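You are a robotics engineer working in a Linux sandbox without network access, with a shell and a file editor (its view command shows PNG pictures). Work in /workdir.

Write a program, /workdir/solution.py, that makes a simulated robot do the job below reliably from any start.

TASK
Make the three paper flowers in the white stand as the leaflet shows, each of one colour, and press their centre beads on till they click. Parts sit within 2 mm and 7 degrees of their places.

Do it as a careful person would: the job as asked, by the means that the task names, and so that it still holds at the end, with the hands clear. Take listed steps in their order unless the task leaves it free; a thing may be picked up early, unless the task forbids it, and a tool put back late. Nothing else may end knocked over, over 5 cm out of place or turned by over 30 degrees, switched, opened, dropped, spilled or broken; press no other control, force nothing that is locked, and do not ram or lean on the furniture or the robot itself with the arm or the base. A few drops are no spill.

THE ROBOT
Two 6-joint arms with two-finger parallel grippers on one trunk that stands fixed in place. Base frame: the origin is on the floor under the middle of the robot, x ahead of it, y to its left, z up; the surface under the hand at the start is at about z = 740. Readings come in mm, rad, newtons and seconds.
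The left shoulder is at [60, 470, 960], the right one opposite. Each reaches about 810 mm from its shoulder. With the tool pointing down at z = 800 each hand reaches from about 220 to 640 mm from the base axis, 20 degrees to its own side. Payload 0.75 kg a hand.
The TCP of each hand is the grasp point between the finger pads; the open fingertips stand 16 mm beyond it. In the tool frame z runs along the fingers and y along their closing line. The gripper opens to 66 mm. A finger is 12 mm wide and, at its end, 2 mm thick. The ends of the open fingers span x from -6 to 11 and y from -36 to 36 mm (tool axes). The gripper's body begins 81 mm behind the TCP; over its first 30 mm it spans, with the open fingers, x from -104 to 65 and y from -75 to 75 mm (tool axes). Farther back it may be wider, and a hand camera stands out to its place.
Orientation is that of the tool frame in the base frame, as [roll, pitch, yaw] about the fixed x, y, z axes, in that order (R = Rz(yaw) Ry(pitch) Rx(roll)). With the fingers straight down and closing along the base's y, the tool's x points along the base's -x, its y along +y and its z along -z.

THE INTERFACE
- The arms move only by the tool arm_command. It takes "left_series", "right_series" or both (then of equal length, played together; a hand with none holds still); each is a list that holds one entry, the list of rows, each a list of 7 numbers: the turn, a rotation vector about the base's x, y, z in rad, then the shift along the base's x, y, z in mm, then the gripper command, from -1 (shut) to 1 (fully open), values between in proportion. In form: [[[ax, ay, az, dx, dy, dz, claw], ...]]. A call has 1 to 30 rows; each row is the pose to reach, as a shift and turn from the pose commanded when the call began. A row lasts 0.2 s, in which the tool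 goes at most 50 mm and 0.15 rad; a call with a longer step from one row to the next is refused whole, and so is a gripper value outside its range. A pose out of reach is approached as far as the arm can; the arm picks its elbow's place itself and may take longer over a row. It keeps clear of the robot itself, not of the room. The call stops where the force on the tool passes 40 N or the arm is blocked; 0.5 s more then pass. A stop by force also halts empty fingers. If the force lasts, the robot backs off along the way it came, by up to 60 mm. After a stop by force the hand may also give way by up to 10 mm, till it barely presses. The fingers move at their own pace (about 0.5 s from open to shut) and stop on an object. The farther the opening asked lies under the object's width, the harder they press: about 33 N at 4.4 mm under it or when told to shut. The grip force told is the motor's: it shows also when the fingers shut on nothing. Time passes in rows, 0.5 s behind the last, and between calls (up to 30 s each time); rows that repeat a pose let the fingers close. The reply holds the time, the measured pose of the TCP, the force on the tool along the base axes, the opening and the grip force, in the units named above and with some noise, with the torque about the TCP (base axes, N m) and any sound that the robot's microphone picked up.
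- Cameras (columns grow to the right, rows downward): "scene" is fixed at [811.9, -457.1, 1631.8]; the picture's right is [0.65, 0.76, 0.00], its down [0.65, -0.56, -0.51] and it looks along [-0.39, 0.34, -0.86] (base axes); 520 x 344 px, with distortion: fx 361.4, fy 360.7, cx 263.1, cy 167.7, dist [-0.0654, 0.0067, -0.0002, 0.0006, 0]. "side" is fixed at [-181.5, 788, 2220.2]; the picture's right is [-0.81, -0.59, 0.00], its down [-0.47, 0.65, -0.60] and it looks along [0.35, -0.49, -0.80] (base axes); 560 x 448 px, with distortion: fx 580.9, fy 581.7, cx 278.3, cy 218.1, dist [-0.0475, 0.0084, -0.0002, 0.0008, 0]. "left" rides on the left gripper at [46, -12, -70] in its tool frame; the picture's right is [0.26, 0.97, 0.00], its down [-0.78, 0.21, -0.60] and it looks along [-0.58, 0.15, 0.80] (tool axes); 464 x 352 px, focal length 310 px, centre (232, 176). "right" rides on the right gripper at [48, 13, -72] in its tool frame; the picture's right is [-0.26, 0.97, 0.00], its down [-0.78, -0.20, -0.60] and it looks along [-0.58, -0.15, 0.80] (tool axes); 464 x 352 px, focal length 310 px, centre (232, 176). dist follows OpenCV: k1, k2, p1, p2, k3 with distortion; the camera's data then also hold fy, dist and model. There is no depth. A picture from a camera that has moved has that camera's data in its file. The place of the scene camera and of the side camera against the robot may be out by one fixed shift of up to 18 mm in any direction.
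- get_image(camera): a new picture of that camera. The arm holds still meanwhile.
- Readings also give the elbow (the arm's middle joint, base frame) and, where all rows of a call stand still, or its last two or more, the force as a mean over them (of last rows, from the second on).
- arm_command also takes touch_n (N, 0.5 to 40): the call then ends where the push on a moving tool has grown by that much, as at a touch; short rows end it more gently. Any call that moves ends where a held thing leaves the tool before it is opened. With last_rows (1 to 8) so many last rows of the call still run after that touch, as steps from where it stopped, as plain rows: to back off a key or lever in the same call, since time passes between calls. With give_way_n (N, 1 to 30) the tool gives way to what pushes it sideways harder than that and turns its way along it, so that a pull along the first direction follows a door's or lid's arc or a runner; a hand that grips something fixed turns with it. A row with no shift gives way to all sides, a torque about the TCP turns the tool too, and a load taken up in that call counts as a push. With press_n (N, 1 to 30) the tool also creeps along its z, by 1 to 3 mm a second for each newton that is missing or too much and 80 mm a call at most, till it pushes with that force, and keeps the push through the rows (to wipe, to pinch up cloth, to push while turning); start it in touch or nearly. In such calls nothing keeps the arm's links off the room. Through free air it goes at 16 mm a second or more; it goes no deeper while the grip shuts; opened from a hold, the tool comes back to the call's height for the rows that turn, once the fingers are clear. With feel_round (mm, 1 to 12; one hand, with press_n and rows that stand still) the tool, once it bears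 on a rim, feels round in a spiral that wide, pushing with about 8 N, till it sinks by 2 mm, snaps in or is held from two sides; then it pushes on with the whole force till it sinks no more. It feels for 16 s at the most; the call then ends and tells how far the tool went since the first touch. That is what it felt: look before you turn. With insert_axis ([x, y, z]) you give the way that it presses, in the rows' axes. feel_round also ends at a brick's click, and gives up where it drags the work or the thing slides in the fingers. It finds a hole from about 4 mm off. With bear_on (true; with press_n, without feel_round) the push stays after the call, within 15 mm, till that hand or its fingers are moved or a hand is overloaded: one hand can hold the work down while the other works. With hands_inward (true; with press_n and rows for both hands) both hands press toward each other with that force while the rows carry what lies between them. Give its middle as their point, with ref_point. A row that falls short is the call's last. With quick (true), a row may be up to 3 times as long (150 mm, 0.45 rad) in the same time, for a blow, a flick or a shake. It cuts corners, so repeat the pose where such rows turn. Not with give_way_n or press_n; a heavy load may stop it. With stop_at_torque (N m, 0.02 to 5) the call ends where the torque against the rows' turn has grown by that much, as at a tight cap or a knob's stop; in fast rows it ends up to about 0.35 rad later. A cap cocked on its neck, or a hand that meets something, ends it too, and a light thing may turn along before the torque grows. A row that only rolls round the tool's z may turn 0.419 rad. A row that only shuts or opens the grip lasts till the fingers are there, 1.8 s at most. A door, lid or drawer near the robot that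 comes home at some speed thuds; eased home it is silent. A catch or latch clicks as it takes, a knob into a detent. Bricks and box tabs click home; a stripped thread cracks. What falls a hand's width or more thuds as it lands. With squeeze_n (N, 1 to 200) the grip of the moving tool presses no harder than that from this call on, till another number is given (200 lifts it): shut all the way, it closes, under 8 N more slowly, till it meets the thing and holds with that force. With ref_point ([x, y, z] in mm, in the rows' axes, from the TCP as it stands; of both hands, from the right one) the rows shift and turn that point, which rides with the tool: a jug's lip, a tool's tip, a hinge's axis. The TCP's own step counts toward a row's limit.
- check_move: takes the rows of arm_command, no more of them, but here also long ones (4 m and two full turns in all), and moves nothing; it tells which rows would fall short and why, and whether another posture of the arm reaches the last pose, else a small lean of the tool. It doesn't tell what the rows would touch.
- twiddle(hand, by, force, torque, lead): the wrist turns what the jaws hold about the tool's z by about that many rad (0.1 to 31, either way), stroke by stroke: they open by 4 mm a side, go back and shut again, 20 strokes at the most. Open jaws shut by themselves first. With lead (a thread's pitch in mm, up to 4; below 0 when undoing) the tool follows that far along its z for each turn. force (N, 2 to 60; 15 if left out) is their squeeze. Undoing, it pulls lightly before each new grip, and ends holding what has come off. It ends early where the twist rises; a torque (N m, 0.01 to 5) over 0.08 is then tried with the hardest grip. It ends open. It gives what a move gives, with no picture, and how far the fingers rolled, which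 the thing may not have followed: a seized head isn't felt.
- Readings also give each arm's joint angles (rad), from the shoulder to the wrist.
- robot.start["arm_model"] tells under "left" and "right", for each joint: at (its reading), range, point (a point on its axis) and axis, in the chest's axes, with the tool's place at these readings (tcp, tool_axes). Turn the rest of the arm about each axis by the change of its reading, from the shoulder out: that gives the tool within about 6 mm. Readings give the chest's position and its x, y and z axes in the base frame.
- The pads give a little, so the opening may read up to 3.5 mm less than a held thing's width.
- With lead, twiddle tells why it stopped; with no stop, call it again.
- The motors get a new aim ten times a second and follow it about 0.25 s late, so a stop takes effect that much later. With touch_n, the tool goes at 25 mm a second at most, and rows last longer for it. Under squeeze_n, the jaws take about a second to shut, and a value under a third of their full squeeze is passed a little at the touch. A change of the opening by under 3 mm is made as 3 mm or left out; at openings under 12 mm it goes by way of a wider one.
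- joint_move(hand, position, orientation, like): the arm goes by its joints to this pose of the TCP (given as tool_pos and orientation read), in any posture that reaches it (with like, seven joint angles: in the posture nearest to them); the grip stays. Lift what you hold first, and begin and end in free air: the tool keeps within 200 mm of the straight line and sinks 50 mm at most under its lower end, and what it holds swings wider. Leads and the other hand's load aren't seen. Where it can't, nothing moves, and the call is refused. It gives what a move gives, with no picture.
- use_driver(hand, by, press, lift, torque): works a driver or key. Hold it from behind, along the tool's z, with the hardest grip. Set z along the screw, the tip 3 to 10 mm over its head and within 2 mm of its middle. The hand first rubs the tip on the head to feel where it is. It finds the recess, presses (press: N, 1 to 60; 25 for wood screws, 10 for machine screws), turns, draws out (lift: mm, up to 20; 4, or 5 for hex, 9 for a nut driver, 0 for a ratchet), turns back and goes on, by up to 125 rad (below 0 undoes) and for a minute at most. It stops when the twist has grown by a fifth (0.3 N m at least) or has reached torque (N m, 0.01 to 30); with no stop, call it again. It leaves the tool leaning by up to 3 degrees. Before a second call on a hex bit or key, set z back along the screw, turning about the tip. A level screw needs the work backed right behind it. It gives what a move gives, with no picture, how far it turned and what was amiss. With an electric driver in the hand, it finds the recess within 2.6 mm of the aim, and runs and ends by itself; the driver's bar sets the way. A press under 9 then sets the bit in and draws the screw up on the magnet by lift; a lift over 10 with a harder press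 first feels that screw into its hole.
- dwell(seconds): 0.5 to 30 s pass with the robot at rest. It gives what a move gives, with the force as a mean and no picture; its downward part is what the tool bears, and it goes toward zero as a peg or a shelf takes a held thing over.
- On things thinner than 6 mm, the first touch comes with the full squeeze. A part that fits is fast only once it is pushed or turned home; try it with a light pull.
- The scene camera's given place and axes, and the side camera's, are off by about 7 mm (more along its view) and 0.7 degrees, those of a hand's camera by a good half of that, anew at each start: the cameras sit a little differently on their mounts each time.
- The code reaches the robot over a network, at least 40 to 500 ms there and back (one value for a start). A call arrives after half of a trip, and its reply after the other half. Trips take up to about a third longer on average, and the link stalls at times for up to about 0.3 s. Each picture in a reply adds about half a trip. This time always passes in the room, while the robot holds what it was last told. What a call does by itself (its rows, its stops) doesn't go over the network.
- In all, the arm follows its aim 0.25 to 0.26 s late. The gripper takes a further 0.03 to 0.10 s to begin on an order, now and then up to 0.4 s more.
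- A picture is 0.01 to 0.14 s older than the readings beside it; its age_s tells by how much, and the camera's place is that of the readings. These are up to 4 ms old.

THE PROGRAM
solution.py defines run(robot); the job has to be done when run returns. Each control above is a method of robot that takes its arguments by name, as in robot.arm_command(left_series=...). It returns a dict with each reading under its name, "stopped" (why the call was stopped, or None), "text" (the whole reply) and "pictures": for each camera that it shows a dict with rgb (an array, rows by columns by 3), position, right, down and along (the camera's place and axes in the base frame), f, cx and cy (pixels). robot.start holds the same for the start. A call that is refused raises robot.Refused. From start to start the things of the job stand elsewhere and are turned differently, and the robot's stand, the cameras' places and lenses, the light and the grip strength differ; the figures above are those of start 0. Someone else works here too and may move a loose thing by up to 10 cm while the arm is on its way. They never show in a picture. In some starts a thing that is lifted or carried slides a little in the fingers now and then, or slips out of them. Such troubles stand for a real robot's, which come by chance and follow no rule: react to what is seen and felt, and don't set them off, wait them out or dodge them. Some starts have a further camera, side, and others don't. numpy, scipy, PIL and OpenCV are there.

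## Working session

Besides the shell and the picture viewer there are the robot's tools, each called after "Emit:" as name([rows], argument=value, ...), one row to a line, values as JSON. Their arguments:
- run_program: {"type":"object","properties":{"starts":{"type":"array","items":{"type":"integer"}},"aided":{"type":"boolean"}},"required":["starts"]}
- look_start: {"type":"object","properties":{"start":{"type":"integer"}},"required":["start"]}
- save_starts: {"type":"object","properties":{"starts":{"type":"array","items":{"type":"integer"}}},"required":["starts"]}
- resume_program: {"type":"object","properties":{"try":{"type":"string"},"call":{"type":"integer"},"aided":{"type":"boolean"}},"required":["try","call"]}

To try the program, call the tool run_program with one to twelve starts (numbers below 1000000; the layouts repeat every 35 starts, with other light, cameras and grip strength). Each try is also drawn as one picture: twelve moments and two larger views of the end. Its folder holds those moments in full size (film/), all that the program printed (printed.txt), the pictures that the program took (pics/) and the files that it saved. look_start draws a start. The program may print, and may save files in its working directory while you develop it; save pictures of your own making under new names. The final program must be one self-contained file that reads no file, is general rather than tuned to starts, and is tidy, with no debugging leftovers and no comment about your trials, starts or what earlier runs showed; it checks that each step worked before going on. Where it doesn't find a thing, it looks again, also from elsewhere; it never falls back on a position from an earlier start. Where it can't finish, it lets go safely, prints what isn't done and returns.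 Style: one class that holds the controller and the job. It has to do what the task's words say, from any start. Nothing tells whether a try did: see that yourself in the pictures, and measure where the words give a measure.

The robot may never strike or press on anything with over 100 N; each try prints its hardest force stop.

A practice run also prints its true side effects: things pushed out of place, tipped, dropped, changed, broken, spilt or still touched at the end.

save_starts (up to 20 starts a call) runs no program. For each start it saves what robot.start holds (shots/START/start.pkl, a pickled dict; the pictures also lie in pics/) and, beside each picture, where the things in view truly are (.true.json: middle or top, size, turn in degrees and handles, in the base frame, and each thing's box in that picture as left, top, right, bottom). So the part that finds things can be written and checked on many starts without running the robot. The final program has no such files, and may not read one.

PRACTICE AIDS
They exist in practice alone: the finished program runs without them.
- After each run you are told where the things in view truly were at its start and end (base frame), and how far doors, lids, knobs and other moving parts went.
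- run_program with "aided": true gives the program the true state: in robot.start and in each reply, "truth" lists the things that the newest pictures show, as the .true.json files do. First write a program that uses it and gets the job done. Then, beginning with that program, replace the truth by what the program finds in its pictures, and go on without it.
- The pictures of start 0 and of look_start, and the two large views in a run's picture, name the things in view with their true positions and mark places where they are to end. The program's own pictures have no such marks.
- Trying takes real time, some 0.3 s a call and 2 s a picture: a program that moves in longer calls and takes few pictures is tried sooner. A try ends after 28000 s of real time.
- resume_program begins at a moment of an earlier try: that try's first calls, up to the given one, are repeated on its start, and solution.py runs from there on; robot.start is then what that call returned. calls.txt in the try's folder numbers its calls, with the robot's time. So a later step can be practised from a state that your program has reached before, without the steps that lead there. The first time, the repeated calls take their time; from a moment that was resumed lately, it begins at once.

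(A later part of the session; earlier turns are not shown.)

```bash
cd /workdir && cat src/c2_find.py
```

```text
# ---------------------------------------------------------------- finding things

# The table is mapped on a level grid, with x along the rows and y along the columns.
CELL = 2.0
GRID = np.stack(np.meshgrid(np.arange(200, 841, CELL), np.arange(-560, 561, CELL), indexing="ij"), -1)


def from_above(shots, picture_of, height):
    """What each picture shows at the grid's points at one height; NaN where it doesn't show them."""
    views = []
    for shot in shots:
        to_world = np.array([[0, CELL, GRID[0, 0, 0]], [CELL, 0, GRID[0, 0, 1]], [0, 0, height], [0, 0, 1]])
        lens = np.array([[shot.focal, 0, shot.centre[0]], [0, shot.focal, shot.centre[1]], [0, 0, 1]])
        picture = np.where(shot.clear, picture_of(shot), np.nan).astype(np.float32)
        views.append(cv2.warpPerspective(picture, lens @ invert(shot.pose)[:3] @ to_world, GRID.shape[1::-1],
                                         flags=cv2.WARP_INVERSE_MAP | cv2.INTER_LINEAR, borderValue=np.nan))
    return np.array(views)


def mean_view(shots, picture_of, height):
    """The mean of the views from above; it fades to zero where few pictures see."""
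    views = from_above(shots, picture_of, height)
    return (np.nansum(views, 0) / (np.isfinite(views).sum(0) + 0.25)).astype(np.float32)


def votes(shots, colour, height):
    return mean_view(shots, lambda shot: colour_mask(shot, colour), height)


def edge_view(shots, height):
    """The slopes, along x and y, of how much the table looks like white board."""
    def whiteness(shot):
        logs = np.log(blur(shot.image, 1.0) + 0.03)
        return logs[..., 0] - 0.5 * logs[..., 1]

    views = from_above(shots, whiteness, height)
    slopes = [np.clip(np.gradient(views, axis=axis), -0.05, 0.05) / 0.05 for axis in (1, 2)]
    return [(np.nansum(slope, 0) / (np.isfinite(slope).sum(0) + 0.5)).astype(np.float32) for slope in slopes]


def best_match(maps, pattern, reach, angles, allowed=True):
    """The level pose at which a pattern, a function of its own coordinates and its angle, fits the maps best."""
    steps = np.arange(-(reach // CELL), reach // CELL + 1) * CELL
    offsets = np.stack(np.meshgrid(steps, steps, indexing="ij"), -1)

    def attempt(angle):
        kernels = pattern(*np.moveaxis(offsets @ rotation(2, angle)[:2, :2], -1, 0), angle)
        score = sum(cv2.filter2D(values, -1, np.float32(kernel), borderType=cv2.BORDER_CONSTANT)
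                    for values, kernel in zip(maps, kernels))
        cell = np.unravel_index(np.argmax(np.where(allowed, score, -np.inf)), score.shape)
        return score[cell], angle, cell

    coarse = max(map(attempt, angles))[1]
    score, angle, cell = max(map(attempt, coarse + (angles[1] - angles[0]) * np.linspace(-0.6, 0.6, 7)))
    return score, frame([*GRID[cell], 0], rotation(2, angle))


def outline_pattern(half_u, half_v):
    """The inward slopes along the edges of a bright rectangle."""
    def pattern(u, v, angle):
        along_u = -np.sign(u) * np.exp(-((np.abs(u) - half_u) / 3) ** 2) * (np.abs(v) < half_v)
        along_v = -np.sign(v) * np.exp(-((np.abs(v) - half_v) / 3) ** 2) * (np.abs(u) < half_u)
        total = np.abs(along_u).sum() + np.abs(along_v).sum()
        return np.tensordot(rotation(2, angle)[:2, :2], [along_u, along_v], 1) / total
    return pattern


def card_pattern(u, v, _):
    beyond = np.maximum(np.abs(u) - 98, np.abs(v) - 27)
    inside, border = beyond < 0, (beyond > 0) & (beyond < 6)
    return [inside / inside.sum() - 0.5 * border / border.sum()]


def find_boards(shots):
    slopes, angles = edge_view(shots, BOARD_Z), np.radians(np.arange(-15, 16, 1.5))
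    found = [best_match(slopes, outline_pattern(*BOARD_HALF), 190, angles, GRID[..., 1] * MIRROR[side] > 100)
             for side in SIDES]
    return [pose for _, pose in found]


def find_easel(shots):
    """The middle of the leaflet's lower edge, with x pointing into it."""
    def pattern(u, v, angle):
        edge = np.exp(-(u / 4) ** 2) * (np.abs(v) < 205)
        return np.multiply.outer([np.cos(angle), np.sin(angle)], edge / edge.sum())

    allowed = (GRID[..., 0] > 600) & (np.abs(GRID[..., 1]) < 200)
    return best_match(edge_view(shots, TABLE_Z + 3), pattern, 210, np.radians(np.arange(-30, 31, 1.5)), allowed)[1]


def easel_body(easel):
    """The corners of the space that the leaflet and its prop take up."""
    return apply(easel, np.r_[box_corners((-3, 190), (-215, 215), [TABLE_Z]), box_corners((125, 145), (-215, 215), [1005])])


def find_card(shots, height, allowed=True, least=0.45):
    """The pose of the card's upper face if it lies level at that height, else None."""
    score, pose = best_match([votes(shots, "green", height)], card_pattern, 112, np.radians(np.arange(0, 180, 4)), allowed)
    return shifted(pose, height * UP) if score > least else None


def dots(shot, size):
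    """How much darker each pixel is than its surroundings, for spots up to a size in pixels."""
    grey = blur(shot.image.mean(2), 0.7)
    around = cv2.morphologyEx(grey, cv2.MORPH_CLOSE, cv2.getStructuringElement(cv2.MORPH_ELLIPSE, (size | 1,) * 2))
    return 1 - grey / (around + 1e-3)


def find_bare_stand(shots, allowed=True):
    """The stand by its three holes and its outline."""
    def holes(shot):
        return dots(shot, int(16 * shot.focal / (shot.pose[2, 3] - STAND_Z)))

    def pattern(u, v, angle):
        spots = sum(np.exp(-((u - k * PITCH) ** 2 + v ** 2) / 3 ** 2) for k in (-1, 0, 1))
        plain = (np.abs(u) < 95) & (np.abs(v) < 22)
        return [spots / spots.sum() - 3 * plain / plain.sum(), *outline_pattern(*STAND_HALF)(u, v, angle)]

    maps = [mean_view(shots, holes, STAND_Z - 3), *edge_view(shots, STAND_Z)]
    score, pose = best_match(maps, pattern, 116, np.radians(np.arange(0, 180, 3)), allowed)
    return shifted(pose, STAND_Z * UP) if score > 0.35 else None


def find_dressed_stand(shots, allowed):
    """The stand by the card in it, of which the flowers may hide much."""
    def covered(shot):
        return np.any([colour_mask(shot, colour) for colour in COLOURS], 0)

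    bare = [Record(**{**vars(shot), "clear": shot.clear & ~grow(covered(shot), 2), "masks": {}}) for shot in shots]
    return find_card(bare, STAND_Z, allowed, 0.28)


def peaks(values, least, apart, most):
    """The places of a map's highest peaks."""
    values, places = values.copy(), []
    while values.max() > least and len(places) < most:
        places.append(GRID[np.unravel_index(np.argmax(values), values.shape)])
        values[length(GRID - places[-1]) < apart] = 0
    return places


def best_views(shots, shape, pose, count=3):
    """The pictures that show the most of a shape, largest."""
    worth = [shown(shot, shape, pose) ** 4 * scale_at(shot, pose[:3, 3]) for shot in shots]
    return [shots[k] for k in np.argsort(worth)[::-1][:count] if shown(shots[k], shape, pose) > 0.5]


def resting(shape, place, axes, floor):
    """The pose of a shape with its middle over a place and its lowest point on the floor."""
    pose = frame([*place[:2], 0] - axes @ shape.centre, axes)
    return shifted(pose, (floor - lowest(shape, pose)) * UP)


def lowest(shape, pose):
    return apply(pose, shape.points)[:, 2].min()


def lying_guesses(kind):
    """Rounds of orientations that a loose part may have, the likeliest first."""
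    quarters = np.arange(4) * np.pi / 2
    if kind == "bead":
        return [[np.eye(3), *(rotation(2, quarters + 0.4) @ rotation(1, np.pi / 2))]]
    if kind == "stem":
        return [rotation(2, np.arange(16) * np.pi / 8) @ rotation(1, np.pi / 2)]
    spins = rotation(2, np.arange(3) * SIXTH / 3)
    return [spins, [rotation(2, a) @ rotation(1, 0.6) @ spin for a in quarters for spin in spins[:2]]]


def fit_loose(kinds, colour, place, floor, shots):
    """The best fit, as (miss, kind, pose), of a part that lies near a place, any way round."""
    shape = SHAPES[kinds[0]]
    views = best_views(shots, shape, resting(shape, place, lying_guesses(kinds[0])[0][0], floor))
    trust = (8.0, 8.0, 0.6, 1e-3 if kinds[0] in ROUND else 1.0)
    best = 9.0, None, None
    for doubt, guesses in zip((0.0, 0.01), lying_guesses(kinds[0])):
        if not views or best[0] < 0.08 or 0.7 < best[0] < 9:
            break
        tries = [(*fit(SHAPES[kind], [colour], resting(SHAPES[kind], place, axes, floor), views[:2], trust, (2.5,)), kind)
                 for kind in kinds for axes in guesses]
        for pose, _, kind in sorted(tries, key=lambda attempt: attempt[1])[:3 if kinds[0] in ROUND else 2]:
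            pose, miss = fit(SHAPES[kind], [colour], pose, views, trust, (1.2, 0))
            if miss + doubt < best[0] and -12 < lowest(SHAPES[kind], pose) - floor < 17:
                best = miss + doubt, kind, pose
    return best


def find_loose(shots, colour, kinds, floor, allowed):
    """Parts of one colour, one for each of the kinds, that lie at about a floor's height, as (kind, pose)."""
    found, kinds = [], list(kinds)
    seen = votes(shots, colour, floor + 7) * allowed
    for _ in range(len(kinds) + 3):
        likely = blur(seen, 2) - blur(seen, 9) if "bead" in kinds else blur(seen, 7 / CELL)
        if not kinds or likely.max() < 0.1:
            break
        place = GRID[np.unravel_index(np.argmax(likely), likely.shape)]
        miss, kind, pose = fit_loose(sorted(set(kinds)), colour, place, floor, shots)
        print('loose', colour, place, kind, round(float(miss), 3))  # DEBUG
        seen[length(GRID - place) < 12] = 0
        if miss < (0.3 if kind in ROUND else 0.2):
            found.append((kind, pose))
            kinds.remove(kind)
            for *spot, _, radius in as_balls(kind, pose):
                seen[length(GRID - spot) < radius + 8] = 0
    return found


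def plainness(shots):
    """For each point of the grid, how far the table round it is bare and flat."""
    def smoothness(shot):
        slopes = np.array(np.gradient(np.log(blur(shot.image, 1.0) + 0.03), axis=(0, 1)))
        return 1 - np.minimum(np.sqrt((slopes ** 2).sum((0, 3))) / 0.08, 1)

    plain = np.pad(mean_view(shots, smoothness, (TABLE_Z + BOARD_Z) / 2) > 0.6, 1)
    return CELL * cv2.distanceTransform(plain.astype(np.uint8), cv2.DIST_L2, 5)[1:-1, 1:-1]


def on_grid(values, points):
    """A map's values under some points."""
    return sample(values, (points[..., 1::-1] - GRID[0, 0, ::-1]) / CELL)


def block_under(foot):
    return foot[:3, 3] * [1, 1, 0] + box_corners((-12, 12), (-12, 12), (BOARD_Z, BOARD_Z + BLOCK))


def find_standing_stems(shots):
    """Stems that stand in their blocks."""
    shaft = np.mean([votes(shots, "green", BOARD_Z + height) for height in (35, 50, 65, 80, 92)], 0)
    block = blur(votes(shots, "wood", BOARD_Z + BLOCK - 4), 3)
    seen = (blur(shaft, 0.7) - blur(shaft, 4)) * (block > 0.15)
    return [frame([*place, BOARD_Z]) for place in peaks(seen, 0.28, 25, 3)]


def logs_at(shot, points):
    """The logarithms of the colours that a picture shows at an array of points."""
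    if "logs" not in vars(shot):
        shot.logs = np.log(blur(shot.image, 0.5) + 0.03)
    pixels = project(shot, points).astype(np.float32)
    return cv2.remap(shot.logs, pixels[..., 0], pixels[..., 1], cv2.INTER_LINEAR, borderMode=cv2.BORDER_REPLICATE)


def in_clear(shot, points):
    return sample(shot.clear, project(shot, points))


def woodenness(logs):
    """How much logarithms of colours look like the pins' pale wood, from 0 to 1."""
    red, blue = logs[..., 0] - logs[..., 1], logs[..., 2] - logs[..., 1]
    strength, stray = 0.45 * red - 0.89 * blue, 0.82 * red + 0.58 * blue + 0.02
    return np.exp(-(stray / 0.13) ** 4) * np.clip(np.minimum(strength - 0.05, (0.66 - strength) * 0.6) / 0.09, 0, 1)


def greenness(logs):
    """How much logarithms of colours look like the card, a stem or a collar, from 0 to 1."""
    red, blue = logs[..., 0] - logs[..., 1], logs[..., 2] - logs[..., 1]
    strength, stray = -0.62 * red - 0.78 * blue, 0.78 * red - 0.62 * blue
    return np.exp(-(stray / (0.08 + 0.4 * np.abs(strength))) ** 4) * np.clip((strength - 0.1) / 0.25, 0, 1)


def search(score, guess, reach, step, axes=np.eye(3)):
    """The place with the best score within a reach, along each of three axes, of a guess; and that score."""
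    for spans, stride in ((np.array(reach), step), (np.minimum(reach, 1.2 * step), step / 5)):
        steps = np.meshgrid(*(np.arange(-count, count + 1) * stride for count in np.round(spans / stride)))
        places = guess + np.stack(steps, -1).reshape(-1, 3) @ axes.T
        scores = np.concatenate([score(part[:, None]) for part in np.array_split(places, len(places) // 9000 + 1)])
        guess = places[np.argmax(scores)]
    return guess, scores.max()


def find_hole(shot, guess, reach):
    """The middle of a countersunk hole of the bare stand within reach of a guess, at the guess's height, or None."""
    def rim(places, radius, sunk):
        inner, outer = (places + ring(radius + step, -sunk, count=32) for step in (-0.35, 0.35))
        return (np.tanh((logs_at(shot, outer) - logs_at(shot, inner)).mean(-1) / 0.15) * in_clear(shot, outer)).mean(1)

    place, score = search(lambda places: rim(places, 4.1, 0.9) + 0.7 * rim(places, 5.15, 0), guess, (reach, reach, 0), 0.4)
    print('hole score', score.round(2))  # DEBUG
    return place if score > 0.5 else None


def find_card_hole(shot, guess, reach, least=0.5):
    """The middle of a hole of the stand under the card, within reach of a guess and at its height, or None."""
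    way = guess - shot.pose[:3, 3]
    walled = np.clip(ring(RECESS, 0, count=32) @ way / -way[2] - 0.2, 0, 1)

    def rim(places):
        rims = [places + ring(radius, height, count=32) for height in (RECESS, 0) for radius in (5.2, 6.1)]
        within, card, floor, wall = (logs_at(shot, points) for points in rims)
        upper = np.tanh(length(card - within) / 0.7) + np.maximum(greenness(card) - greenness(within), 0)
        lower = np.tanh((floor - wall).mean(-1) / 0.7)
        return ((upper * greenness(card) + walled * lower) * in_clear(shot, rims[1])).mean(1)

    place, score = search(rim, guess, (reach, reach, 0), 0.4)
    print('card hole score', score.round(2))  # DEBUG
    if score < least:
        return None
    bore = find_hole(shot, place, 0.4)
    return place if bore is None else bore


def find_pin(shot, guess, reach):
    """The middle of a pin's top within reach of a guess, at the guess's height, or None."""
    far = ring(1, 0, count=32) @ unit((guess - shot.pose[:3, 3]) * [1, 1, 0])

    def wooden_end(places):
        tops = [logs_at(shot, places + ring(radius, 0, count=12)) for radius in (0.8, 1.7)]
        glare = np.clip(tops[0].min(-1) / 0.1 + 0.5, 0, 1)
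        inside = np.maximum(woodenness(tops[0]), glare).mean(1) * woodenness(tops[1]).mean(1)
        rim = places + ring(3.6, -1, count=32)
        around = logs_at(shot, rim)
        beyond = np.maximum(woodenness(around) * np.clip((around[..., 0] - around[..., 1]) / 0.07, 0, 1), ~in_clear(shot, rim))
        return np.sqrt(inside) - 0.7 * beyond[:, far > 0.75].mean(1) - 0.5 * beyond[:, far > -0.3].mean(1)

    def edge(places):
        inner, outer = (logs_at(shot, places + ring(radius, -0.8, count=32)) for radius in (2.1, 2.9))
        return np.tanh(length(outer - inner) / 0.35) @ np.clip(1.5 + 3 * far, 0.1, 1)

    place, score = search(wooden_end, guess, (reach, reach, 0), 0.4)
    print('pin score', score.round(2))  # DEBUG
    return search(edge, place, (0.75, 0.75, 0), 0.25)[0] if score > 0.55 else None


def find_pin_under(shot, pose, hub, guess):
    """The likeliest place of a pin's top, near a guess and at its height, by what the hole of a part over it shows."""
    eye, steps = shot.pose[:3, 3], np.arange(-2.4, 2.5, 0.3)
    grid, seen_from = box_corners(steps, steps, [0]), apply(invert(pose), eye)
    upper = grid + (seen_from - grid) * hub / seen_from[2]
    spots = apply(pose, grid[np.maximum(length(grid), length(upper[:, :2])) < 2.45])
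    if len(spots) < 40:
        return guess
    logs = logs_at(shot, spots[None])[0]
    tints = logs[:, ::2] - logs[:, 1:2]
    evidence = woodenness(logs) - np.clip((length(tints - [0.15, -0.27]) - 0.2) / 0.12, 0, 1)
    slants = (spots - eye)[:, :2] / (eye - spots)[:, 2:]
    shifts = box_corners(*[np.arange(-5, 5.1, 0.2)] * 2, [0])
    offsets = (guess + shifts)[:, None, :2] - spots[:, :2] - slants * (spots[:, 2:] - guess[2] + 0.7)
    depths = np.clip((offsets * slants).sum(-1) / (length(slants) ** 2 + 1e-6), 0, 10)
    top, side = (np.clip(5.5 - 2 * length(gaps), 0, 1) for gaps in (offsets, offsets - depths[..., None] * slants))
    likelihood = 0.1 * (0.4 * top + 0.6 * side) @ evidence - length(shifts) ** 2 / 4
    weights = np.exp(likelihood - likelihood.max())
    print('through', len(spots), evidence.mean().round(2), (weights @ shifts / weights.sum()).round(1))  # DEBUG
    return guess + weights @ shifts / weights.sum() if (evidence > 0.5).mean() > 0.06 else guess


def find_spin(shot, kind, guess):
    """The pose of an upright cup or collar, near a guess, by the six slits round its hub; and how plain they are."""
    shape, angles = SHAPES[kind], np.radians(np.arange(360))
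    radii = np.linspace(7.8, 6.5 + 0.42 * (shape.radius - 6.5), 5)[:, None]
    disc = np.dstack([radii * np.cos(angles), radii * np.sin(angles), np.interp(radii, *shape.profile) + 0 * angles])
    width = np.round(np.degrees(1.7 / radii[:, 0])).astype(int)
    best = 0.0, guess
    for shift in box_corners(*[np.linspace(-1.8, 1.8, 7)] * 2, [0]):
        points = apply(shifted(guess, shift), disc)
        logs, odd = logs_at(shot, points), 0.0
        for row, apart, clear in zip(logs, width, in_clear(shot, points)):
            before, after = (row - np.roll(row, sign * apart, 0) for sign in (1, -1))
            odd = odd + np.tanh(np.sqrt(np.maximum((before * after).sum(1), 0)) / 0.5) * clear / len(radii)
        comb = np.sort(odd.reshape(6, 60), 0)[1:].mean(0)
        crest = np.maximum(comb - 0.6 * comb.max(), 0)
        if comb.max() - np.median(comb) > best[0]:
            spin = np.angle(-crest @ np.exp(6j * angles[:60])) / 6
            best = comb.max() - np.median(comb), shifted(guess, shift) @ frame(axes=rotation(2, spin))
    return best[::-1]


def find_petals(shot, kind, colour, seat):
    """The pose of the uppermost part on a pin, near its seat; None unless it is of that kind.

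    One that is turned as the part under it would be has to show its rim too.
    """
    shape, (pose, plainness) = SHAPES[kind], find_spin(shot, kind, seat)
    ways = rotation(2, np.add.outer(np.arange(6) * SIXTH, [-0.12, 0, 0.12]).ravel())[..., 0]
    points = apply(pose, np.multiply.outer(shape.radius + np.arange(-2.4, 2.5, 0.4), ways) + shape.height * UP)
    logs, clear = logs_at(shot, points), in_clear(shot, points).all(0)
    rim = (clear.sum() > 3 and np.median(length(logs[3:] - logs[:-3]).max(0)[clear]) > 0.21
           and sample(colour_mask(shot, colour), project(shot, points[0, clear])).mean() > 0.5)
    print('petals', kind, colour, 'spin %.1f' % np.degrees(turn_between(seat, pose)[2]), 'plain %.2f' % plainness, rim)  # DEBUG
    return pose if plainness > 0.36 and (rim or abs(turn_between(seat, pose)[2]) < 0.2) else None


def find_bloom(shot, colour, seat):
    """The pose of a flower's large cup, near its seat, by the flower's outline; or None."""
    view = without(shot, apply(seat, rings((8.5, 9), (8.5, 28))))
    pose, miss = fit(SHAPES["large"], [colour], seat, [view], (4, 12, 0.03, 0.2), (5, 2.5, 0, 0))
    print('bloom', colour, (pose - seat)[:3, 3].round(1), 'spin %.1f' % np.degrees(turn_between(seat, pose)[2]), 'miss %.2f' % miss)  # DEBUG
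    return pose if miss < 0.25 else None


def fit_edges(shot, outline, strength, moved, doubts, reaches, start=0.0):
    """Moves an outline onto the strongest edges near it, round by round, each with its reach in pixels.

    outline(pose) gives points and their outward ways; strength(inner, outer) rates the edge between points;
    moved(x) gives the pose for some offsets, which are expected to stay within their doubts.
    Returns the pose, how well each point found its edge (0 to 1), and the offsets.
    """
    x = np.zeros(len(doubts)) + start
    for reach in reaches:
        points, outward = outline(moved(x))
        slopes = project(shot, points + 0.5 * outward) - project(shot, points - 0.5 * outward)
        pixel = (outward / length(slopes)[:, None])[:, None]
        steps = np.arange(-reach, reach + 0.01, 0.1)
        lines = points[:, None] + steps[:, None] * pixel
        strengths = strength(lines - 1.3 * pixel, lines + 1.3 * pixel)
        best = np.argmax(strengths * (1 - 0.3 * (steps / reach) ** 2), 1)
        crests = np.maximum(strengths - 0.7 * strengths[np.arange(len(best)), best][:, None], 0) * (np.abs(steps - steps[best, None]) < 2)
        edges = project(shot, points) + unit(slopes) * ((crests @ steps) / (crests.sum(1) + 1e-9))[:, None]
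        weights = np.clip(strengths.max(1) / 0.25 - 0.3, 0, 1)

        def gaps(x):
            return ((project(shot, outline(moved(x))[0]) - edges) * unit(slopes)).sum(1)

        def misfits(x):
            return np.r_[gaps(x) * weights / max(0.4, reach / 6), x / doubts]

        x = least_squares(misfits, x, loss="cauchy", x_scale=doubts, ftol=1e-3).x
    return moved(x), weights * np.exp(-(gaps(x) / 0.9) ** 2), x


def find_rim(shot, guess):
    """The stand's pose, from above and near a guess, by the outer edge of its white rim; or None."""
    points = np.r_[box_corners(np.linspace(-96, 96, 33), (-34, 34), [0]), box_corners((-105, 105), np.linspace(-26, 26, 12), [0])]
    outward = np.sign(points) * (np.abs(points) > (100, 30, 0))

    def strength(inner, outer):
        way = unit(outer - inner)
        rim = np.minimum(logs_at(shot, inner).mean(-1), logs_at(shot, inner - 2.5 * way).mean(-1) + 0.1)
        return 1.5 * (rim - logs_at(shot, outer).mean(-1)) * in_clear(shot, outer + way) * in_clear(shot, inner - 3 * way)

    pose, found, _ = fit_edges(shot, lambda pose: (apply(pose, points), outward @ pose[:3, :3].T), strength,
                               lambda x: shifted(guess, x[:3]) @ frame(axes=rotation(2, x[3])), (9, 9, 4, 0.1), (16, 8, 3, 2))
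    sides = found[:66].reshape(-1, 2).sum(0)
    print('rim', sides.round(1), found[66:].sum().round(1))  # DEBUG
    return pose if sides.min() > 5 and found[66:].sum() > 3 else None


# Bands of a stem's outline as seen from above it: heights, radius, and angles from its right side toward the eye.
STEM_OUTLINE = np.concatenate([box_corners(*band) for band in (
    (np.linspace(3, 62, 16), [3.5], (0, np.pi)), ([0.4], [3.45], np.linspace(0.12, 0.88, 9) * np.pi),
    ([SHOULDER_Z], [6.92], np.linspace(-0.25, 1.25, 32) * np.pi), (np.linspace(105, 124, 10), [2.48], (0, np.pi)),
    ([STEM - 0.7], [2.48], np.linspace(1.15, 1.85, 10) * np.pi))])


def find_held_stem(shot, guess):
    """The pose of a stem that stands in the fingers, near a guess, or None. Its foot may be behind a finger."""
    heights, radii, angles = STEM_OUTLINE.T[..., None]
    along = guess[:3, 2]
    side = unit(np.cross(shot.tool[:3, 1], along))
    axes = np.stack([side, np.cross(along, side), along], 1)
    pinch = guess[:3, 3] + along * ((apply(shot.tool, FINGERTIPS - 8 * UP) - guess[:3, 3]) @ along)

    def moved(x):
        swing = turn(axes[:, :2] @ x[3:])
        return frame(pinch + axes @ x[:3] + swing @ (guess[:3, 3] - pinch), swing @ guess[:3, :3])

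    def outline(pose):
        right = unit(np.cross(pose[:3, 2], shot.pose[:3, 3] - pose[:3, 3]))
        outward = np.cos(angles) * right + np.sin(angles) * np.cross(right, pose[:3, 2])
        return pose[:3, 3] + heights * pose[:3, 2] + radii * outward, outward

    def strength(inner, outer):
        within, beyond = logs_at(shot, inner), logs_at(shot, outer)
        shaded = np.clip((beyond - within).min(-1) / 0.4, 0, 1) * (heights > 25) * (heights < SHOULDER_Z)
        own = np.where(radii < 3, woodenness(within), np.maximum(greenness(within), shaded))
        shows = np.where(heights < SHOULDER_Z, in_clear(shot, outer), sample(np.ones_like(shot.clear), project(shot, outer)))
        return length(beyond - within) * own * shows

    def shoulder(places):
        inner, outer = (logs_at(shot, places + ring(radius, 0, count=24) @ axes.T) for radius in (6.1, 7.9))
        return (np.tanh(length(outer - inner) / 0.7) * greenness(inner)).mean(1)

    top = search(shoulder, apply(guess, (SHOULDER_Z + 6) * UP), (11, 2, 13), 1.0, axes)[0]
    doubts, tries = np.array([1.5, 1.0, 3.0, 0.03, 0.025]), []
    for pivot in (0.0, 0.07, -0.07, 0.16, -0.16, 0.28, -0.28):
        shift = (top - apply(moved(np.array([0, 0, 0, 0, pivot])), SHOULDER_Z * UP)) @ axes
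        pose, found, x = fit_edges(shot, outline, strength, moved, doubts, (9, 5, 2.5, 2), np.r_[shift, 0, pivot])
        tries.append((found.sum() - np.log1p((x / doubts) ** 2).sum(), pose, found))
    _, pose, found = max(tries, key=lambda attempt: attempt[0])
    print('stem found', *(part.sum().round(1) for part in np.split(found, [32, 41, 73, 93])))  # DEBUG
    on_shoulder = heights[:, 0] == SHOULDER_Z
    return pose if found[on_shoulder].sum() > 14 and found[~on_shoulder].sum() > 9 else None


def find_swing(shot, guess, way):
    """By how much a stem's foot lies along a level way from a guessed pose, in a picture from the side; or None."""
    heights = np.linspace(3, 70, 32)[:, None]
    axis, across = apply(guess, heights * UP), unit(np.cross(guess[:3, 2], shot.pose[:3, 3] - guess[:3, 3]))

    def shaft(shifts):
        middles = axis + (shifts[..., :1] + (shifts[..., 1:2] - shifts[..., :1]) * heights / SHOULDER_Z) * way
        edges = []
        for outward in (across, -across):
            inner, outer = (logs_at(shot, middles + radius * outward) for radius in (2.6, 4.4))
            green = np.maximum(greenness(inner), greenness(logs_at(shot, middles)))
            edges.append((np.tanh(length(outer - inner) / 0.5) * green).mean(1))
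        return np.sqrt(edges[0] * edges[1]) - 0.01 * shifts[:, 0, 1] ** 2

    shifts, score = search(shaft, np.zeros(3), (10, 3, 0), 0.4)
    print('shaft', shifts[:2].round(1), score.round(2))  # DEBUG
    return shifts[0] if score > 0.2 else None


def stalk_view(shot, pose, *clutter):
    """A picture made fit for matching a stem's green part: its shoulder counts even before the fingers, its pin doesn't."""
    everything = Record(**{**vars(shot), "clear": np.ones_like(shot.clear), "masks": {}})
    shoulder = ~without(everything, apply(pose, ring(10, SHOULDER_Z))).clear
    everything.clear = without(shot, *clutter).clear | (shoulder & ~grow(shot.clear, 5))
    return without(everything, apply(pose, rings((3.3, SHOULDER_Z), (3.5, STEM + 1))))
```

```bash
cd /workdir && cat src/f_move.py src/g_stock.py
```

```text
    # ------------------------------------------------------------ moving

    def take_readings(self, reply):
        self.reply = reply
        for side, arm in self.arms.items():
            arm.joints, arm.opening = read_joints(reply, side), reply[side + "_grip_width"]

    def send(self, side, aims, **options):
        """Plays commanded poses, one a row."""
        arm = self.arms[side]
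        arm.parked, aims = False, in_rows(arm.aim, aims)
        for first in range(0, len(aims), 21):
            batch = aims[first:first + 21]
            rows = [[*map(float, turn_between(arm.aim, aim)), *map(float, aim[:3, 3] - arm.aim[:3, 3]), arm.grip]
                    for aim in batch]
            self.take_readings(self.robot.arm_command(**{side + "_series": [rows]}, **options))
            arm.aim = batch[-1]
            if arm.held and "snap" in self.reply["text"]:
                arm.held.part.clicked = True
            if self.reply["stopped"] or "out of reach" in self.reply["text"]:
                self.guess_aim(side)
                raise RuntimeError(f"the {side} arm stopped ({self.reply['stopped'] or 'out of reach'})")

    def guess_aim(self, side):
        """Reckons from the readings what the arm has been told, where that is no longer known."""
        arm = self.arms[side]
        arm.aim, arm.synced = forward(side, arm.joints - self.band(side, arm.joints).mean(0)), False

    def jump(self, side, aim):
        """Goes through free air to a commanded pose, which makes the arm's aim known exactly."""
        self.take_readings(self.robot.joint_move(
            hand=side, position=aim[:3, 3].tolist(), like=joint_readings(side, inverse(side, aim)),
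            orientation=Rotation.from_matrix(aim[:3, :3]).as_euler("xyz").tolist()))
        self.arms[side].aim, self.arms[side].synced = aim, True

    def set_opening(self, side, opening):
        """Sets the opening that the next rows ask for."""
        self.arms[side].grip = float(np.clip(2 * opening / OPEN - 1, -1, 1))

    def band(self, side, joints):
        """The least and the most by which each joint at rest leads its command."""
        arm, (sag, friction) = self.arms[side], joint_loads(side, joints)
        return sag + arm.bias + np.outer([-1, 1], friction * arm.roughness)

    def follow(self, side, path):
        """Moves along a finely sampled path of joint readings, with the commands leading by the friction."""
        arm = self.arms[side]
        bands = np.linspace(self.band(side, path[0]), self.band(side, path[-1]), len(path) - 1)
        lead, commands = path[0] - inverse(side, arm.aim), []
        for before, joints, band in zip(path, path[1:], bands):
            lead = np.clip(lead - 4 * (joints - before), *band)
            commands.append(joints - lead)
        aims, rows = forward(side, np.array(commands)), [arm.aim]
        for k, aim in enumerate(aims[1:]):
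            left = length(aims[-1, :3, 3] - aim[:3, 3])
            if (length(aim[:3, 3] - rows[-1][:3, 3]) > min(46, 10 + 0.8 * left)
                    or length(turn_between(rows[-1], aim)) > 0.145):
                rows.append(aims[k])
        self.send(side, rows[1:] + [aims[-1]] * 2)

    def path_through(self, side, poses):
        """Joint readings from the present ones through true poses, finely sampled."""
        knots = [self.arms[side].joints, *(self.joints_for(side, pose) for pose in poses)]
        pieces = [np.linspace(a, b, int(np.abs((b - a) * [1, 1, 1, .5, .5, .4]).sum() / 0.006) + 2)[1:]
                  for a, b in zip(knots, knots[1:])]
        return np.concatenate([knots[:1], *pieces])

    def travel(self, side, pose, alone=True):
        """Takes the tool to a pose by the lowest way that has room, arriving from above."""
        arm, other = self.arms[side], OTHER[side]
        if alone and not self.arms[other].parked:
            self.park(other)
        if not arm.synced:
            self.jump(side, arm.aim)
        start, best = self.tool_pose(side), None
        obstacles = np.r_[self.obstacles(), arm_balls(other, self.arms[other].joints)]
        opening = max(arm.opening, (arm.grip + 1) * OPEN / 2)
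        enough = min(22, self.room(side, np.array([start, pose]), opening, obstacles).min() - 2)
        for height in (0, 830, 880, 930, 980, 1030):
            rise = np.arange(start[2, 3] + 25, height + 25, 25) - start[2, 3]
            fall = np.arange(pose[2, 3] + 12, max(height + 25, pose[2, 3] + 13), 25)[::-1] - pose[2, 3]
            knots = [shifted(start, up * UP) for up in rise] + [shifted(pose, up * UP) for up in fall]
            path = self.path_through(side, [within_reach(side, knot) for knot in knots] + [pose])
            poses = self.tool_pose(side, path[::5])
            away = np.minimum(*(length((poses - end)[:, :3].reshape(-1, 12) * np.tile([80, 80, 80, 1], 3))
                                for end in (start, pose)))
            spare = (self.room(side, poses, opening, obstacles) - np.minimum(enough + 0.15 * away, 25)).min()
            if best is None or spare > best[0]:
                best = spare, path
            if spare >= 0:
                break
        print('travel', side, height, round(float(best[0]), 1), len(best[1])) if height or best[0] < 0 else None  # DEBUG
        self.follow(side, best[1])
        lead = arm.joints - inverse(side, arm.aim)
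        if np.abs(lead - np.clip(lead, *self.band(side, arm.joints)))[:3].max() > 0.016:
            print('implausible lead', side, (1000 * lead).round(), (1000 * self.band(side, arm.joints)).round())  # DEBUG
            self.guess_aim(side)
            self.jump(side, arm.aim)

    def park(self, side):
        """Takes a hand out of the other's way."""
        arm = self.arms[side]
        rest = frame([290, 450 * MIRROR[side], 1080], leaning(np.pi, 0))
        if self.overview:
            self.travel(side, rest @ frame(axes=rotation(2, np.clip(arm.joints[5], -2.4, 2.4))), alone=False)
        else:
            self.jump(side, rest)
        arm.parked = True

    def best_aim(self, side, joints, aim, goal, point, seconds, force):
        """The next command that most surely brings a point of the tool to its place in the goal pose.

        Small turns only unsettle the wrist, so the command keeps its orientation if that is nearly right.
        """
        wanted = self.joints_for(side, goal)
        band, step = self.band(side, wanted) - give_under(side, wanted, point, force), wanted - joints
        fresh = forward(side, wanted - band.mean(0) + np.clip(step / 0.004, -1, 1) * (band[1] - band[0]) / 2)
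        if length(turn_between(aim, fresh)) < (0.02 if length(step) > 0.04 else 0.05):
            fresh = frame(fresh[:3, 3], aim[:3, :3])
        weights = np.array([1, 1, 0.3])
        levers = weights @ jacobian(side, wanted)[:3] ** 2
        draws = np.random.default_rng(0).normal(size=(600, 3))
        draws[0] = 0
        for spread in (3.0, 1.0, 0.3):
            tries = shifted(fresh, draws * spread * [1, 1, 1.5])
            rests, variances = after_friction(joints, inverse(side, tries), band, seconds)
            misses = apply(self.tool_pose(side, rests), point) - apply(goal, point)
            best = np.argmin(misses ** 2 @ weights + variances @ levers)
            fresh = tries[best]
        return fresh, rests[best]

    def glide(self, side, goal, point=FINGERTIPS, pace=8.0, rest=1, force=None):
        """Moves straight to a near pose, so many mm a row, and rests there for some rows.

        In free air it learns from the outcome. In touch it is given the force that the point is to exert.
        """
        arm = self.arms[side]
        start, before = self.tool_pose(side), arm.joints
        swing = turn_between(start, goal)
        way = apply(goal, point) - apply(start, point)
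        count = int(max(length(way) / pace, length(swing) / 0.08)) + 1
        joints, aims = before, [arm.aim]
        arm.bias *= 0.9 if force is None else 1.0
        for k in range(1, count + 1):
            axes = turn(swing * k / count) @ start[:3, :3]
            pose = frame(apply(start, point) + way * k / count - axes @ point, axes)
            aim, joints = self.best_aim(side, joints, aims[-1], pose, point, 1.0 + 0.2 * rest if k == count else 0.2,
                                        np.zeros(3) if force is None else force)
            aims.append(aim)
        self.send(side, aims[1:] + aims[-1:] * rest)
        if force is not None:
            return
        surprise, step = np.clip(arm.joints - joints, -0.008, 0.008), arm.joints - before
        arm.bias += 0.26 * surprise
        dragged = -np.sign(step) * (np.abs(step) > 0.003) * surprise / joint_loads(side, joints)[1]
        arm.roughness = np.clip(arm.roughness + 0.04 * dragged, 0.7, 1.4)

    def steer(self, side, goal, point=FINGERTIPS, within=(1.0, 1.0), tries=4, pace=8.0):
        """Glides, and corrects, till the tool's point is within so many mm of its place, sideways and in height.

        Returns the miss that is left.
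        """
        for k in range(tries + 1):
            miss = apply(self.tool_pose(side), point) - apply(goal, point)
            if k == tries or (length(miss[:2]) < within[0] and abs(miss[2]) < within[1]):
                return miss
            self.glide(side, goal, point, pace, rest=14 if length(miss) < 2 else 1)

    def rise(self, side, height, pace=7.0):
        self.glide(side, within_reach(side, shifted(self.tool_pose(side), height * UP), 602), pace=pace)

    def resting_parts(self, but=None):
        """The parts, save one, that have a known place and aren't in a hand."""
        skipped = [but, *(arm.held.part for arm in self.arms.values() if arm.held)]
        return [part for part in self.parts if part.pose is not None and not any(part is other for other in skipped)]

    def obstacles(self, but=None):
        """All that is known to stand on the table, as balls: x, y, z, radius."""
        things = [thing for thing in [self.stand, *self.resting_parts(but)] if thing.pose is not None]
        return np.concatenate([self.fixtures, *(as_balls(thing.kind, thing.pose) for thing in things)])

    def room(self, side, poses, opening, obstacles, load=True):
        """For each pose, the least gap from the hand and its load to the obstacles, the boards and the robot's body."""
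        held = self.arms[side].held if load else None
        corners = apply(poses, hand_corners(opening))
        gaps = [(corners[..., 2] - (BOARD_Z if load else np.minimum(self.floor_under(corners, 40), BOARD_Z))).min(-1)]
        gaps.append(body_gap(side, forward(side, self.joints_for(side, poses)), opening))
        if load:
            gaps.append(apply(poses, FINGERTIPS)[:, 2] - BOARD_Z - 4)
        wrists = apply(poses, [0, 0, -90])
        pairs = np.nonzero(length(obstacles[:, :3] - wrists[:, None]) < 200 + obstacles[:, 3])
        local = np.einsum("nij,ni->nj", poses[pairs[0], :3, :3], obstacles[pairs[1], :3] - poses[pairs[0], :3, 3])
        near = hand_gap(local, opening)
        if held:
            shape = SHAPES[held.part.kind]
            inside = apply(invert(held.pose), local)
            beyond = np.maximum(np.abs(inside - shape.centre) - np.ptp(shape.points, axis=0) / 2, 0)
            near = np.minimum(near, length(beyond))
            gaps.append(apply(poses @ held.pose, shape.balls[:, :3])[..., 2].min(-1) - BOARD_Z - 4)
        gaps = np.min(gaps, 0)
        np.minimum.at(gaps, pairs[0], near - obstacles[pairs[1], 3])
        return gaps

    def look(self, side):
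        """A picture from the hand's camera, with the camera's true place."""
        arm, picture = self.arms[side], self.robot.get_image(camera=side)["pictures"][side]
        shot = Record(side=side, image=(picture["rgb"] / arm.white).astype(np.float32), joints=arm.joints,
                      opening=arm.opening, focal=picture["f"], centre=np.array([picture["cx"], picture["cy"]]) - 0.5,
                      tool=self.tool_pose(side), masks={})
        shot.pose = shot.tool @ arm.model.mount
        shot.clear = self.past_fingers(shot)
        arm.shot = shot
        return shot

    def look_round(self, side, offset):
        """Takes one hand's pictures of the whole table, from its usual places shifted by an offset."""
        shots = []
        self.set_opening(side, OPEN)
        for *place, azimuth, tilt in OVERVIEW[side]:
            azimuth = np.radians(azimuth) + heading(place - SHOULDER[side])
            self.travel(side, within_reach(side, frame(place + offset, leaning(azimuth, np.radians(tilt)))))
            shots.append(self.look(side))
        return shots

    def new_offset(self):
        """A shift that makes each round of pictures differ from those before it."""
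        self.rounds += 1
        return apply(frame(axes=rotation(2, 2.4 * self.rounds)), [22.0, 0.0, 0.0]) * (self.rounds > 1)

    # ------------------------------------------------------------ knowing the table

    def survey(self):
        """Looks at the whole table with both hands, learns the arms' errors and finds the things."""
        for side, arm in self.arms.items():
            if not arm.parked:
                self.park(side)
        offset, sighted = self.new_offset(), True
        for side, arm in self.arms.items():
            shots = self.look_round(side, offset)
            white = white_of([shot.image * arm.white for shot in shots])
            for shot in shots:
                shot.image *= arm.white / white
            arm.white = white
            self.overview += shots
            sighted &= self.find_fingers(side, [shot for shot in self.overview if shot.side == side])
        if not (sighted and self.calibrate()):
            raise RuntimeError("the pictures don't yet tell where the cameras are")
        self.find_furniture()
        self.stand.pose = find_bare_stand([without(shot, easel_body(self.easel)) for shot in self.overview])
        if self.stand.pose is None:
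            raise RuntimeError("the stand isn't seen")
        self.stand.sure = True
        if self.stand.pose[1, 0] < 0:
            self.stand.pose = self.stand.pose @ frame(axes=rotation(2, np.pi))
        self.spot_parts(self.parts, self.overview)

    def find_furniture(self):
        """Finds the two boards with their pegs, the leaflet, and where the table is bare."""
        self.boards, self.easel, self.plain = find_boards(self.overview), find_easel(self.overview), plainness(self.overview)
        pegs = [apply(board, box_corners(*rows, [BOARD_Z + 2.5])) for board, rows in zip(self.boards, PEGS)]
        leaflet = [[8 + 130 * rise, y, TABLE_Z + 260 * rise] for rise in np.linspace(0, 1, 15) for y in np.linspace(-200, 200, 21)]
        prop = box_corners((50, 90, 130, 170), (-195, 195), (TABLE_Z + 10, TABLE_Z + 40))
        self.fixtures = np.r_[balls(apply(self.easel, np.r_[leaflet, prop]), 15), balls(np.concatenate(pegs), 3)]

    def floor_under(self, points, margin=2.0):
        """The height of the stand's top, a board or else the table under points."""
        def over(pose, half):
            return (np.abs(apply(invert(pose), points)[..., :2]) < np.add(half, margin)).all(-1)

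        on_board = np.any([over(board, BOARD_HALF) for board in self.boards], 0)
        return np.where(over(self.stand.pose, STAND_HALF), STAND_Z, np.where(on_board, BOARD_Z, TABLE_Z))

    def settled(self, kind, pose):
        """A loose part's fitted pose, set upright or on its side on the floor if it is nearly so."""
        shape, middle = SHAPES[kind], apply(pose, SHAPES[kind].centre)
        if pose[2, 2] > (0.75 if kind in ROUND else 0.985):
            axes = rotation(2, heading(pose[:, 0]))
        elif kind in ROUND and abs(pose[2, 2]) < 0.75 - 0.6 * (kind == "stem"):
            axes = side_axes(kind, heading(pose[:, 2]))
        else:
            return pose
        rest = resting(shape, middle, axes, self.floor_under(middle))
        return rest if abs(apply(rest, shape.centre)[2] - middle[2]) < 4.5 else frame(middle - axes @ shape.centre, axes)

    def lookalikes(self, part):
        return [other for other in self.resting_parts(but=part) if other.colour == part.colour]

    def alone(self, shot, part, *bodies):
        """The picture without the known things that could be taken for a part."""
        others = [as_balls(other.kind, other.pose) for other in self.lookalikes(part)]
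        corners = box_corners(*[(-1, 1)] * 3)
        return without(shot, *bodies, *((body[:, None, :3] + (body[:, None, 3:] + 2) * corners).reshape(-1, 3) for body in others))

    def spot_parts(self, parts, shots):
        """Gives a place to those of some parts that the pictures show."""
        shots = [without(shot, easel_body(self.easel)) for shot in shots]
        for kinds in (["card"], ["stem"], ["collar"], CUPS, ["bead"]):
            for colour in TINTS:
                missing = [part for part in parts if part.kind in kinds and part.colour == colour]
                if missing:
                    views = [self.alone(shot, missing[0]) for shot in shots]
                    for kind, pose in self.sightings([part.kind for part in missing], colour, views):
                        part = next(part for part in missing if part.kind == kind and part.pose is None)
                        part.pose, part.sure = pose, kind != "bead"

    def sightings(self, kinds, colour, shots):
        """Parts of one colour, at most one for each of the kinds, as (kind, pose)."""
        if kinds == ["card"]:
            shape, fits = SHAPES["card"], []
            for floor in (CARD_Z, BOARD_Z, TABLE_Z, STAND_Z):
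                face = find_card(shots, floor + 3)
                if face is not None:
                    pose, miss = fit(shape, [colour], shifted(face, -3 * UP), best_views(shots, shape, face, 5),
                                     (3, 1e-3, 1e-4, 0.03), (3, 1.5))
                    fits.append((miss + 0.02 * (floor != CARD_Z), pose))
            print('card fits', [round(float(f[0]), 3) for f in fits])  # DEBUG
            return [("card", min(fits, key=lambda attempt: attempt[0])[1])] if fits else []
        found = []
        if "stem" in kinds:
            found = [("stem", pose) for pose in find_standing_stems(shots)[:len(kinds)]]
            for _, pose in found:
                self.fixtures = np.r_[self.fixtures, balls(pose[:3, 3] + box_corners((-6, 6), (-6, 6), (6, 16)), 7)]
                self.blocks.append(block_under(pose))
            shots = [without(shot, *(apply(pose, rings((9, 0), (9, STEM))) for _, pose in found)) for shot in shots]
        top = apply(self.stand.pose, SHAPES["stand"].points)
        over_stand = self.floor_under(np.dstack([GRID, GRID[..., :1]])) == STAND_Z
        for floor, allowed, hidden in ((BOARD_Z - 3, ~over_stand, [top, *self.blocks]), (STAND_Z, over_stand, [])):
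            left = list((Counter(kinds) - Counter(kind for kind, _ in found)).elements())
            if left:
                loose = find_loose([without(shot, *hidden) for shot in shots], colour, left, floor, allowed)
                found += [(kind, self.settled(kind, pose)) for kind, pose in loose]
        return found

    def viewpoints(self, side, points, distance, tilts, obstacles):
        """Tool poses from which the camera looks at some points, and their costs. Tilts (degrees) map to costs."""
        arm = self.arms[side]
        axes = leaning(np.tile(np.arange(24) * np.pi / 12, len(tilts)), np.radians(np.repeat(list(tilts), 24)))
        eye = arm.model.mount[:3, 3]
        poses = frame(points.mean(0) - axes @ (eye + distance * unit(FINGERTIPS + [4, 0, 0] - eye)), axes)
        costs = self.pose_costs(side, poses, OPEN, obstacles, 10, least=12) + np.repeat(list(tilts.values()), 24)
        costs += 0.1 * length(self.joints_for(side, poses) - arm.joints)
        costs -= 3 * sample(self.free_view(side, OPEN), self.seen_from(side, poses, points)).mean(-1)
        return poses[np.isfinite(costs)], costs[np.isfinite(costs)]

    def views_of(self, points, distance, count=2):
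        """Pictures of some points from different directions, taken one by one, by an empty hand if it gets there."""
        points = np.atleast_2d(points)
        target = points.mean(0)
        sides = sorted(SIDES, key=lambda side: length(target - SHOULDER[side]) + 120 * self.arms[side].parked
                       + 900 * bool(self.arms[side].held))
        ways = np.zeros((0, 3))
        for side in sides:
            arm = self.arms[side]
            poses, costs = self.viewpoints(side, points, distance, DOWNWARD, self.obstacles())
            for pose in poses[np.argsort(costs)]:
                way = unit(apply(pose, arm.model.mount[:3, 3]) - target)
                if len(ways) < count and (length(ways - way) > 0.35).all():
                    if not arm.held:
                        self.set_opening(side, OPEN)
                    self.travel(side, pose)
                    ways = np.r_[ways, [way]]
                    yield self.past_load(self.look(side))

    def close_views(self, point):
        """Pictures of a point from above; the first is from where an empty hand stands, if that is just over it."""
        for side, arm in self.arms.items():
            if not arm.held and length(apply(self.tool_pose(side), FINGERTIPS) - point - 30 * UP) < 45:
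                yield self.look(side)
        yield from self.views_of(point, 130)

    def locate(self, part):
        """Finds a loose part: from close by where it was last, else from farther off, else on the whole table."""
        shape = SHAPES[part.kind]
        if part.pose is not None:
            part.last = apply(part.pose, shape.centre)
        part.pose, part.sure = None, False
        for distance in (140, 270)[shape.size > 60:] if part.last is not None else ():
            self.spot_parts([part], list(self.views_of(part.last, distance)))
            if part.pose is not None:
                part.sure |= distance < 200
                return
        offset = self.new_offset()
        shots = [shot for side in SIDES if not self.arms[side].held for shot in self.look_round(side, offset)]
        self.spot_parts([part], shots)
        if part.pose is None:
            part.last = None
            raise RuntimeError(f"a {part.colour} {NAMES[part.kind]} isn't seen")

    def move_stand(self, pose):
        """Notes the stand's pose, turned like the one known before, for it and for all that it holds."""
        pose = pose @ frame(axes=rotation(2, np.pi * (pose[:3, 0] @ self.stand.pose[:3, 0] < 0)))
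        for part in self.parts:
            if part.placed:
                part.pose = pose @ invert(self.stand.pose) @ part.pose
        self.stand.pose, self.stand.sure = pose, True

    def locate_stand(self):
        """Finds the stand again, near where it was; returns whether it has moved."""
        middle = self.stand.pose[:3, 3]
        shots = [without(shot, easel_body(self.easel)) for x in (-PITCH, PITCH)
                 for shot in self.views_of(apply(self.stand.pose, [x, 0, 0]), 330)]
        near = length(GRID - middle[:2]) < 130
        pose = find_dressed_stand(shots, near) if self.parts[0].placed else find_bare_stand(shots, near)
        if pose is None:
            raise RuntimeError("the stand isn't seen")
        before = apply(self.stand.pose, SHAPES["stand"].points)
        self.move_stand(pose)
        for shot in shots:
            rim = find_rim(without(shot, *(as_balls(part.kind, part.pose)[:, :3] for part in self.resting_parts()
                                           if part.kind != "card")), self.stand.pose)
            if rim is not None:
                self.move_stand(frame(on_level(shot, project(shot, rim[:3, 3]), STAND_Z), rim[:3, :3]))
                break
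        for flower in self.flowers:
            flower.lean = np.zeros(3)
        print('stand', _p(self.stand.pose), rim is not None)  # DEBUG
        return length(apply(self.stand.pose, SHAPES["stand"].points) - before).max() > 4
```

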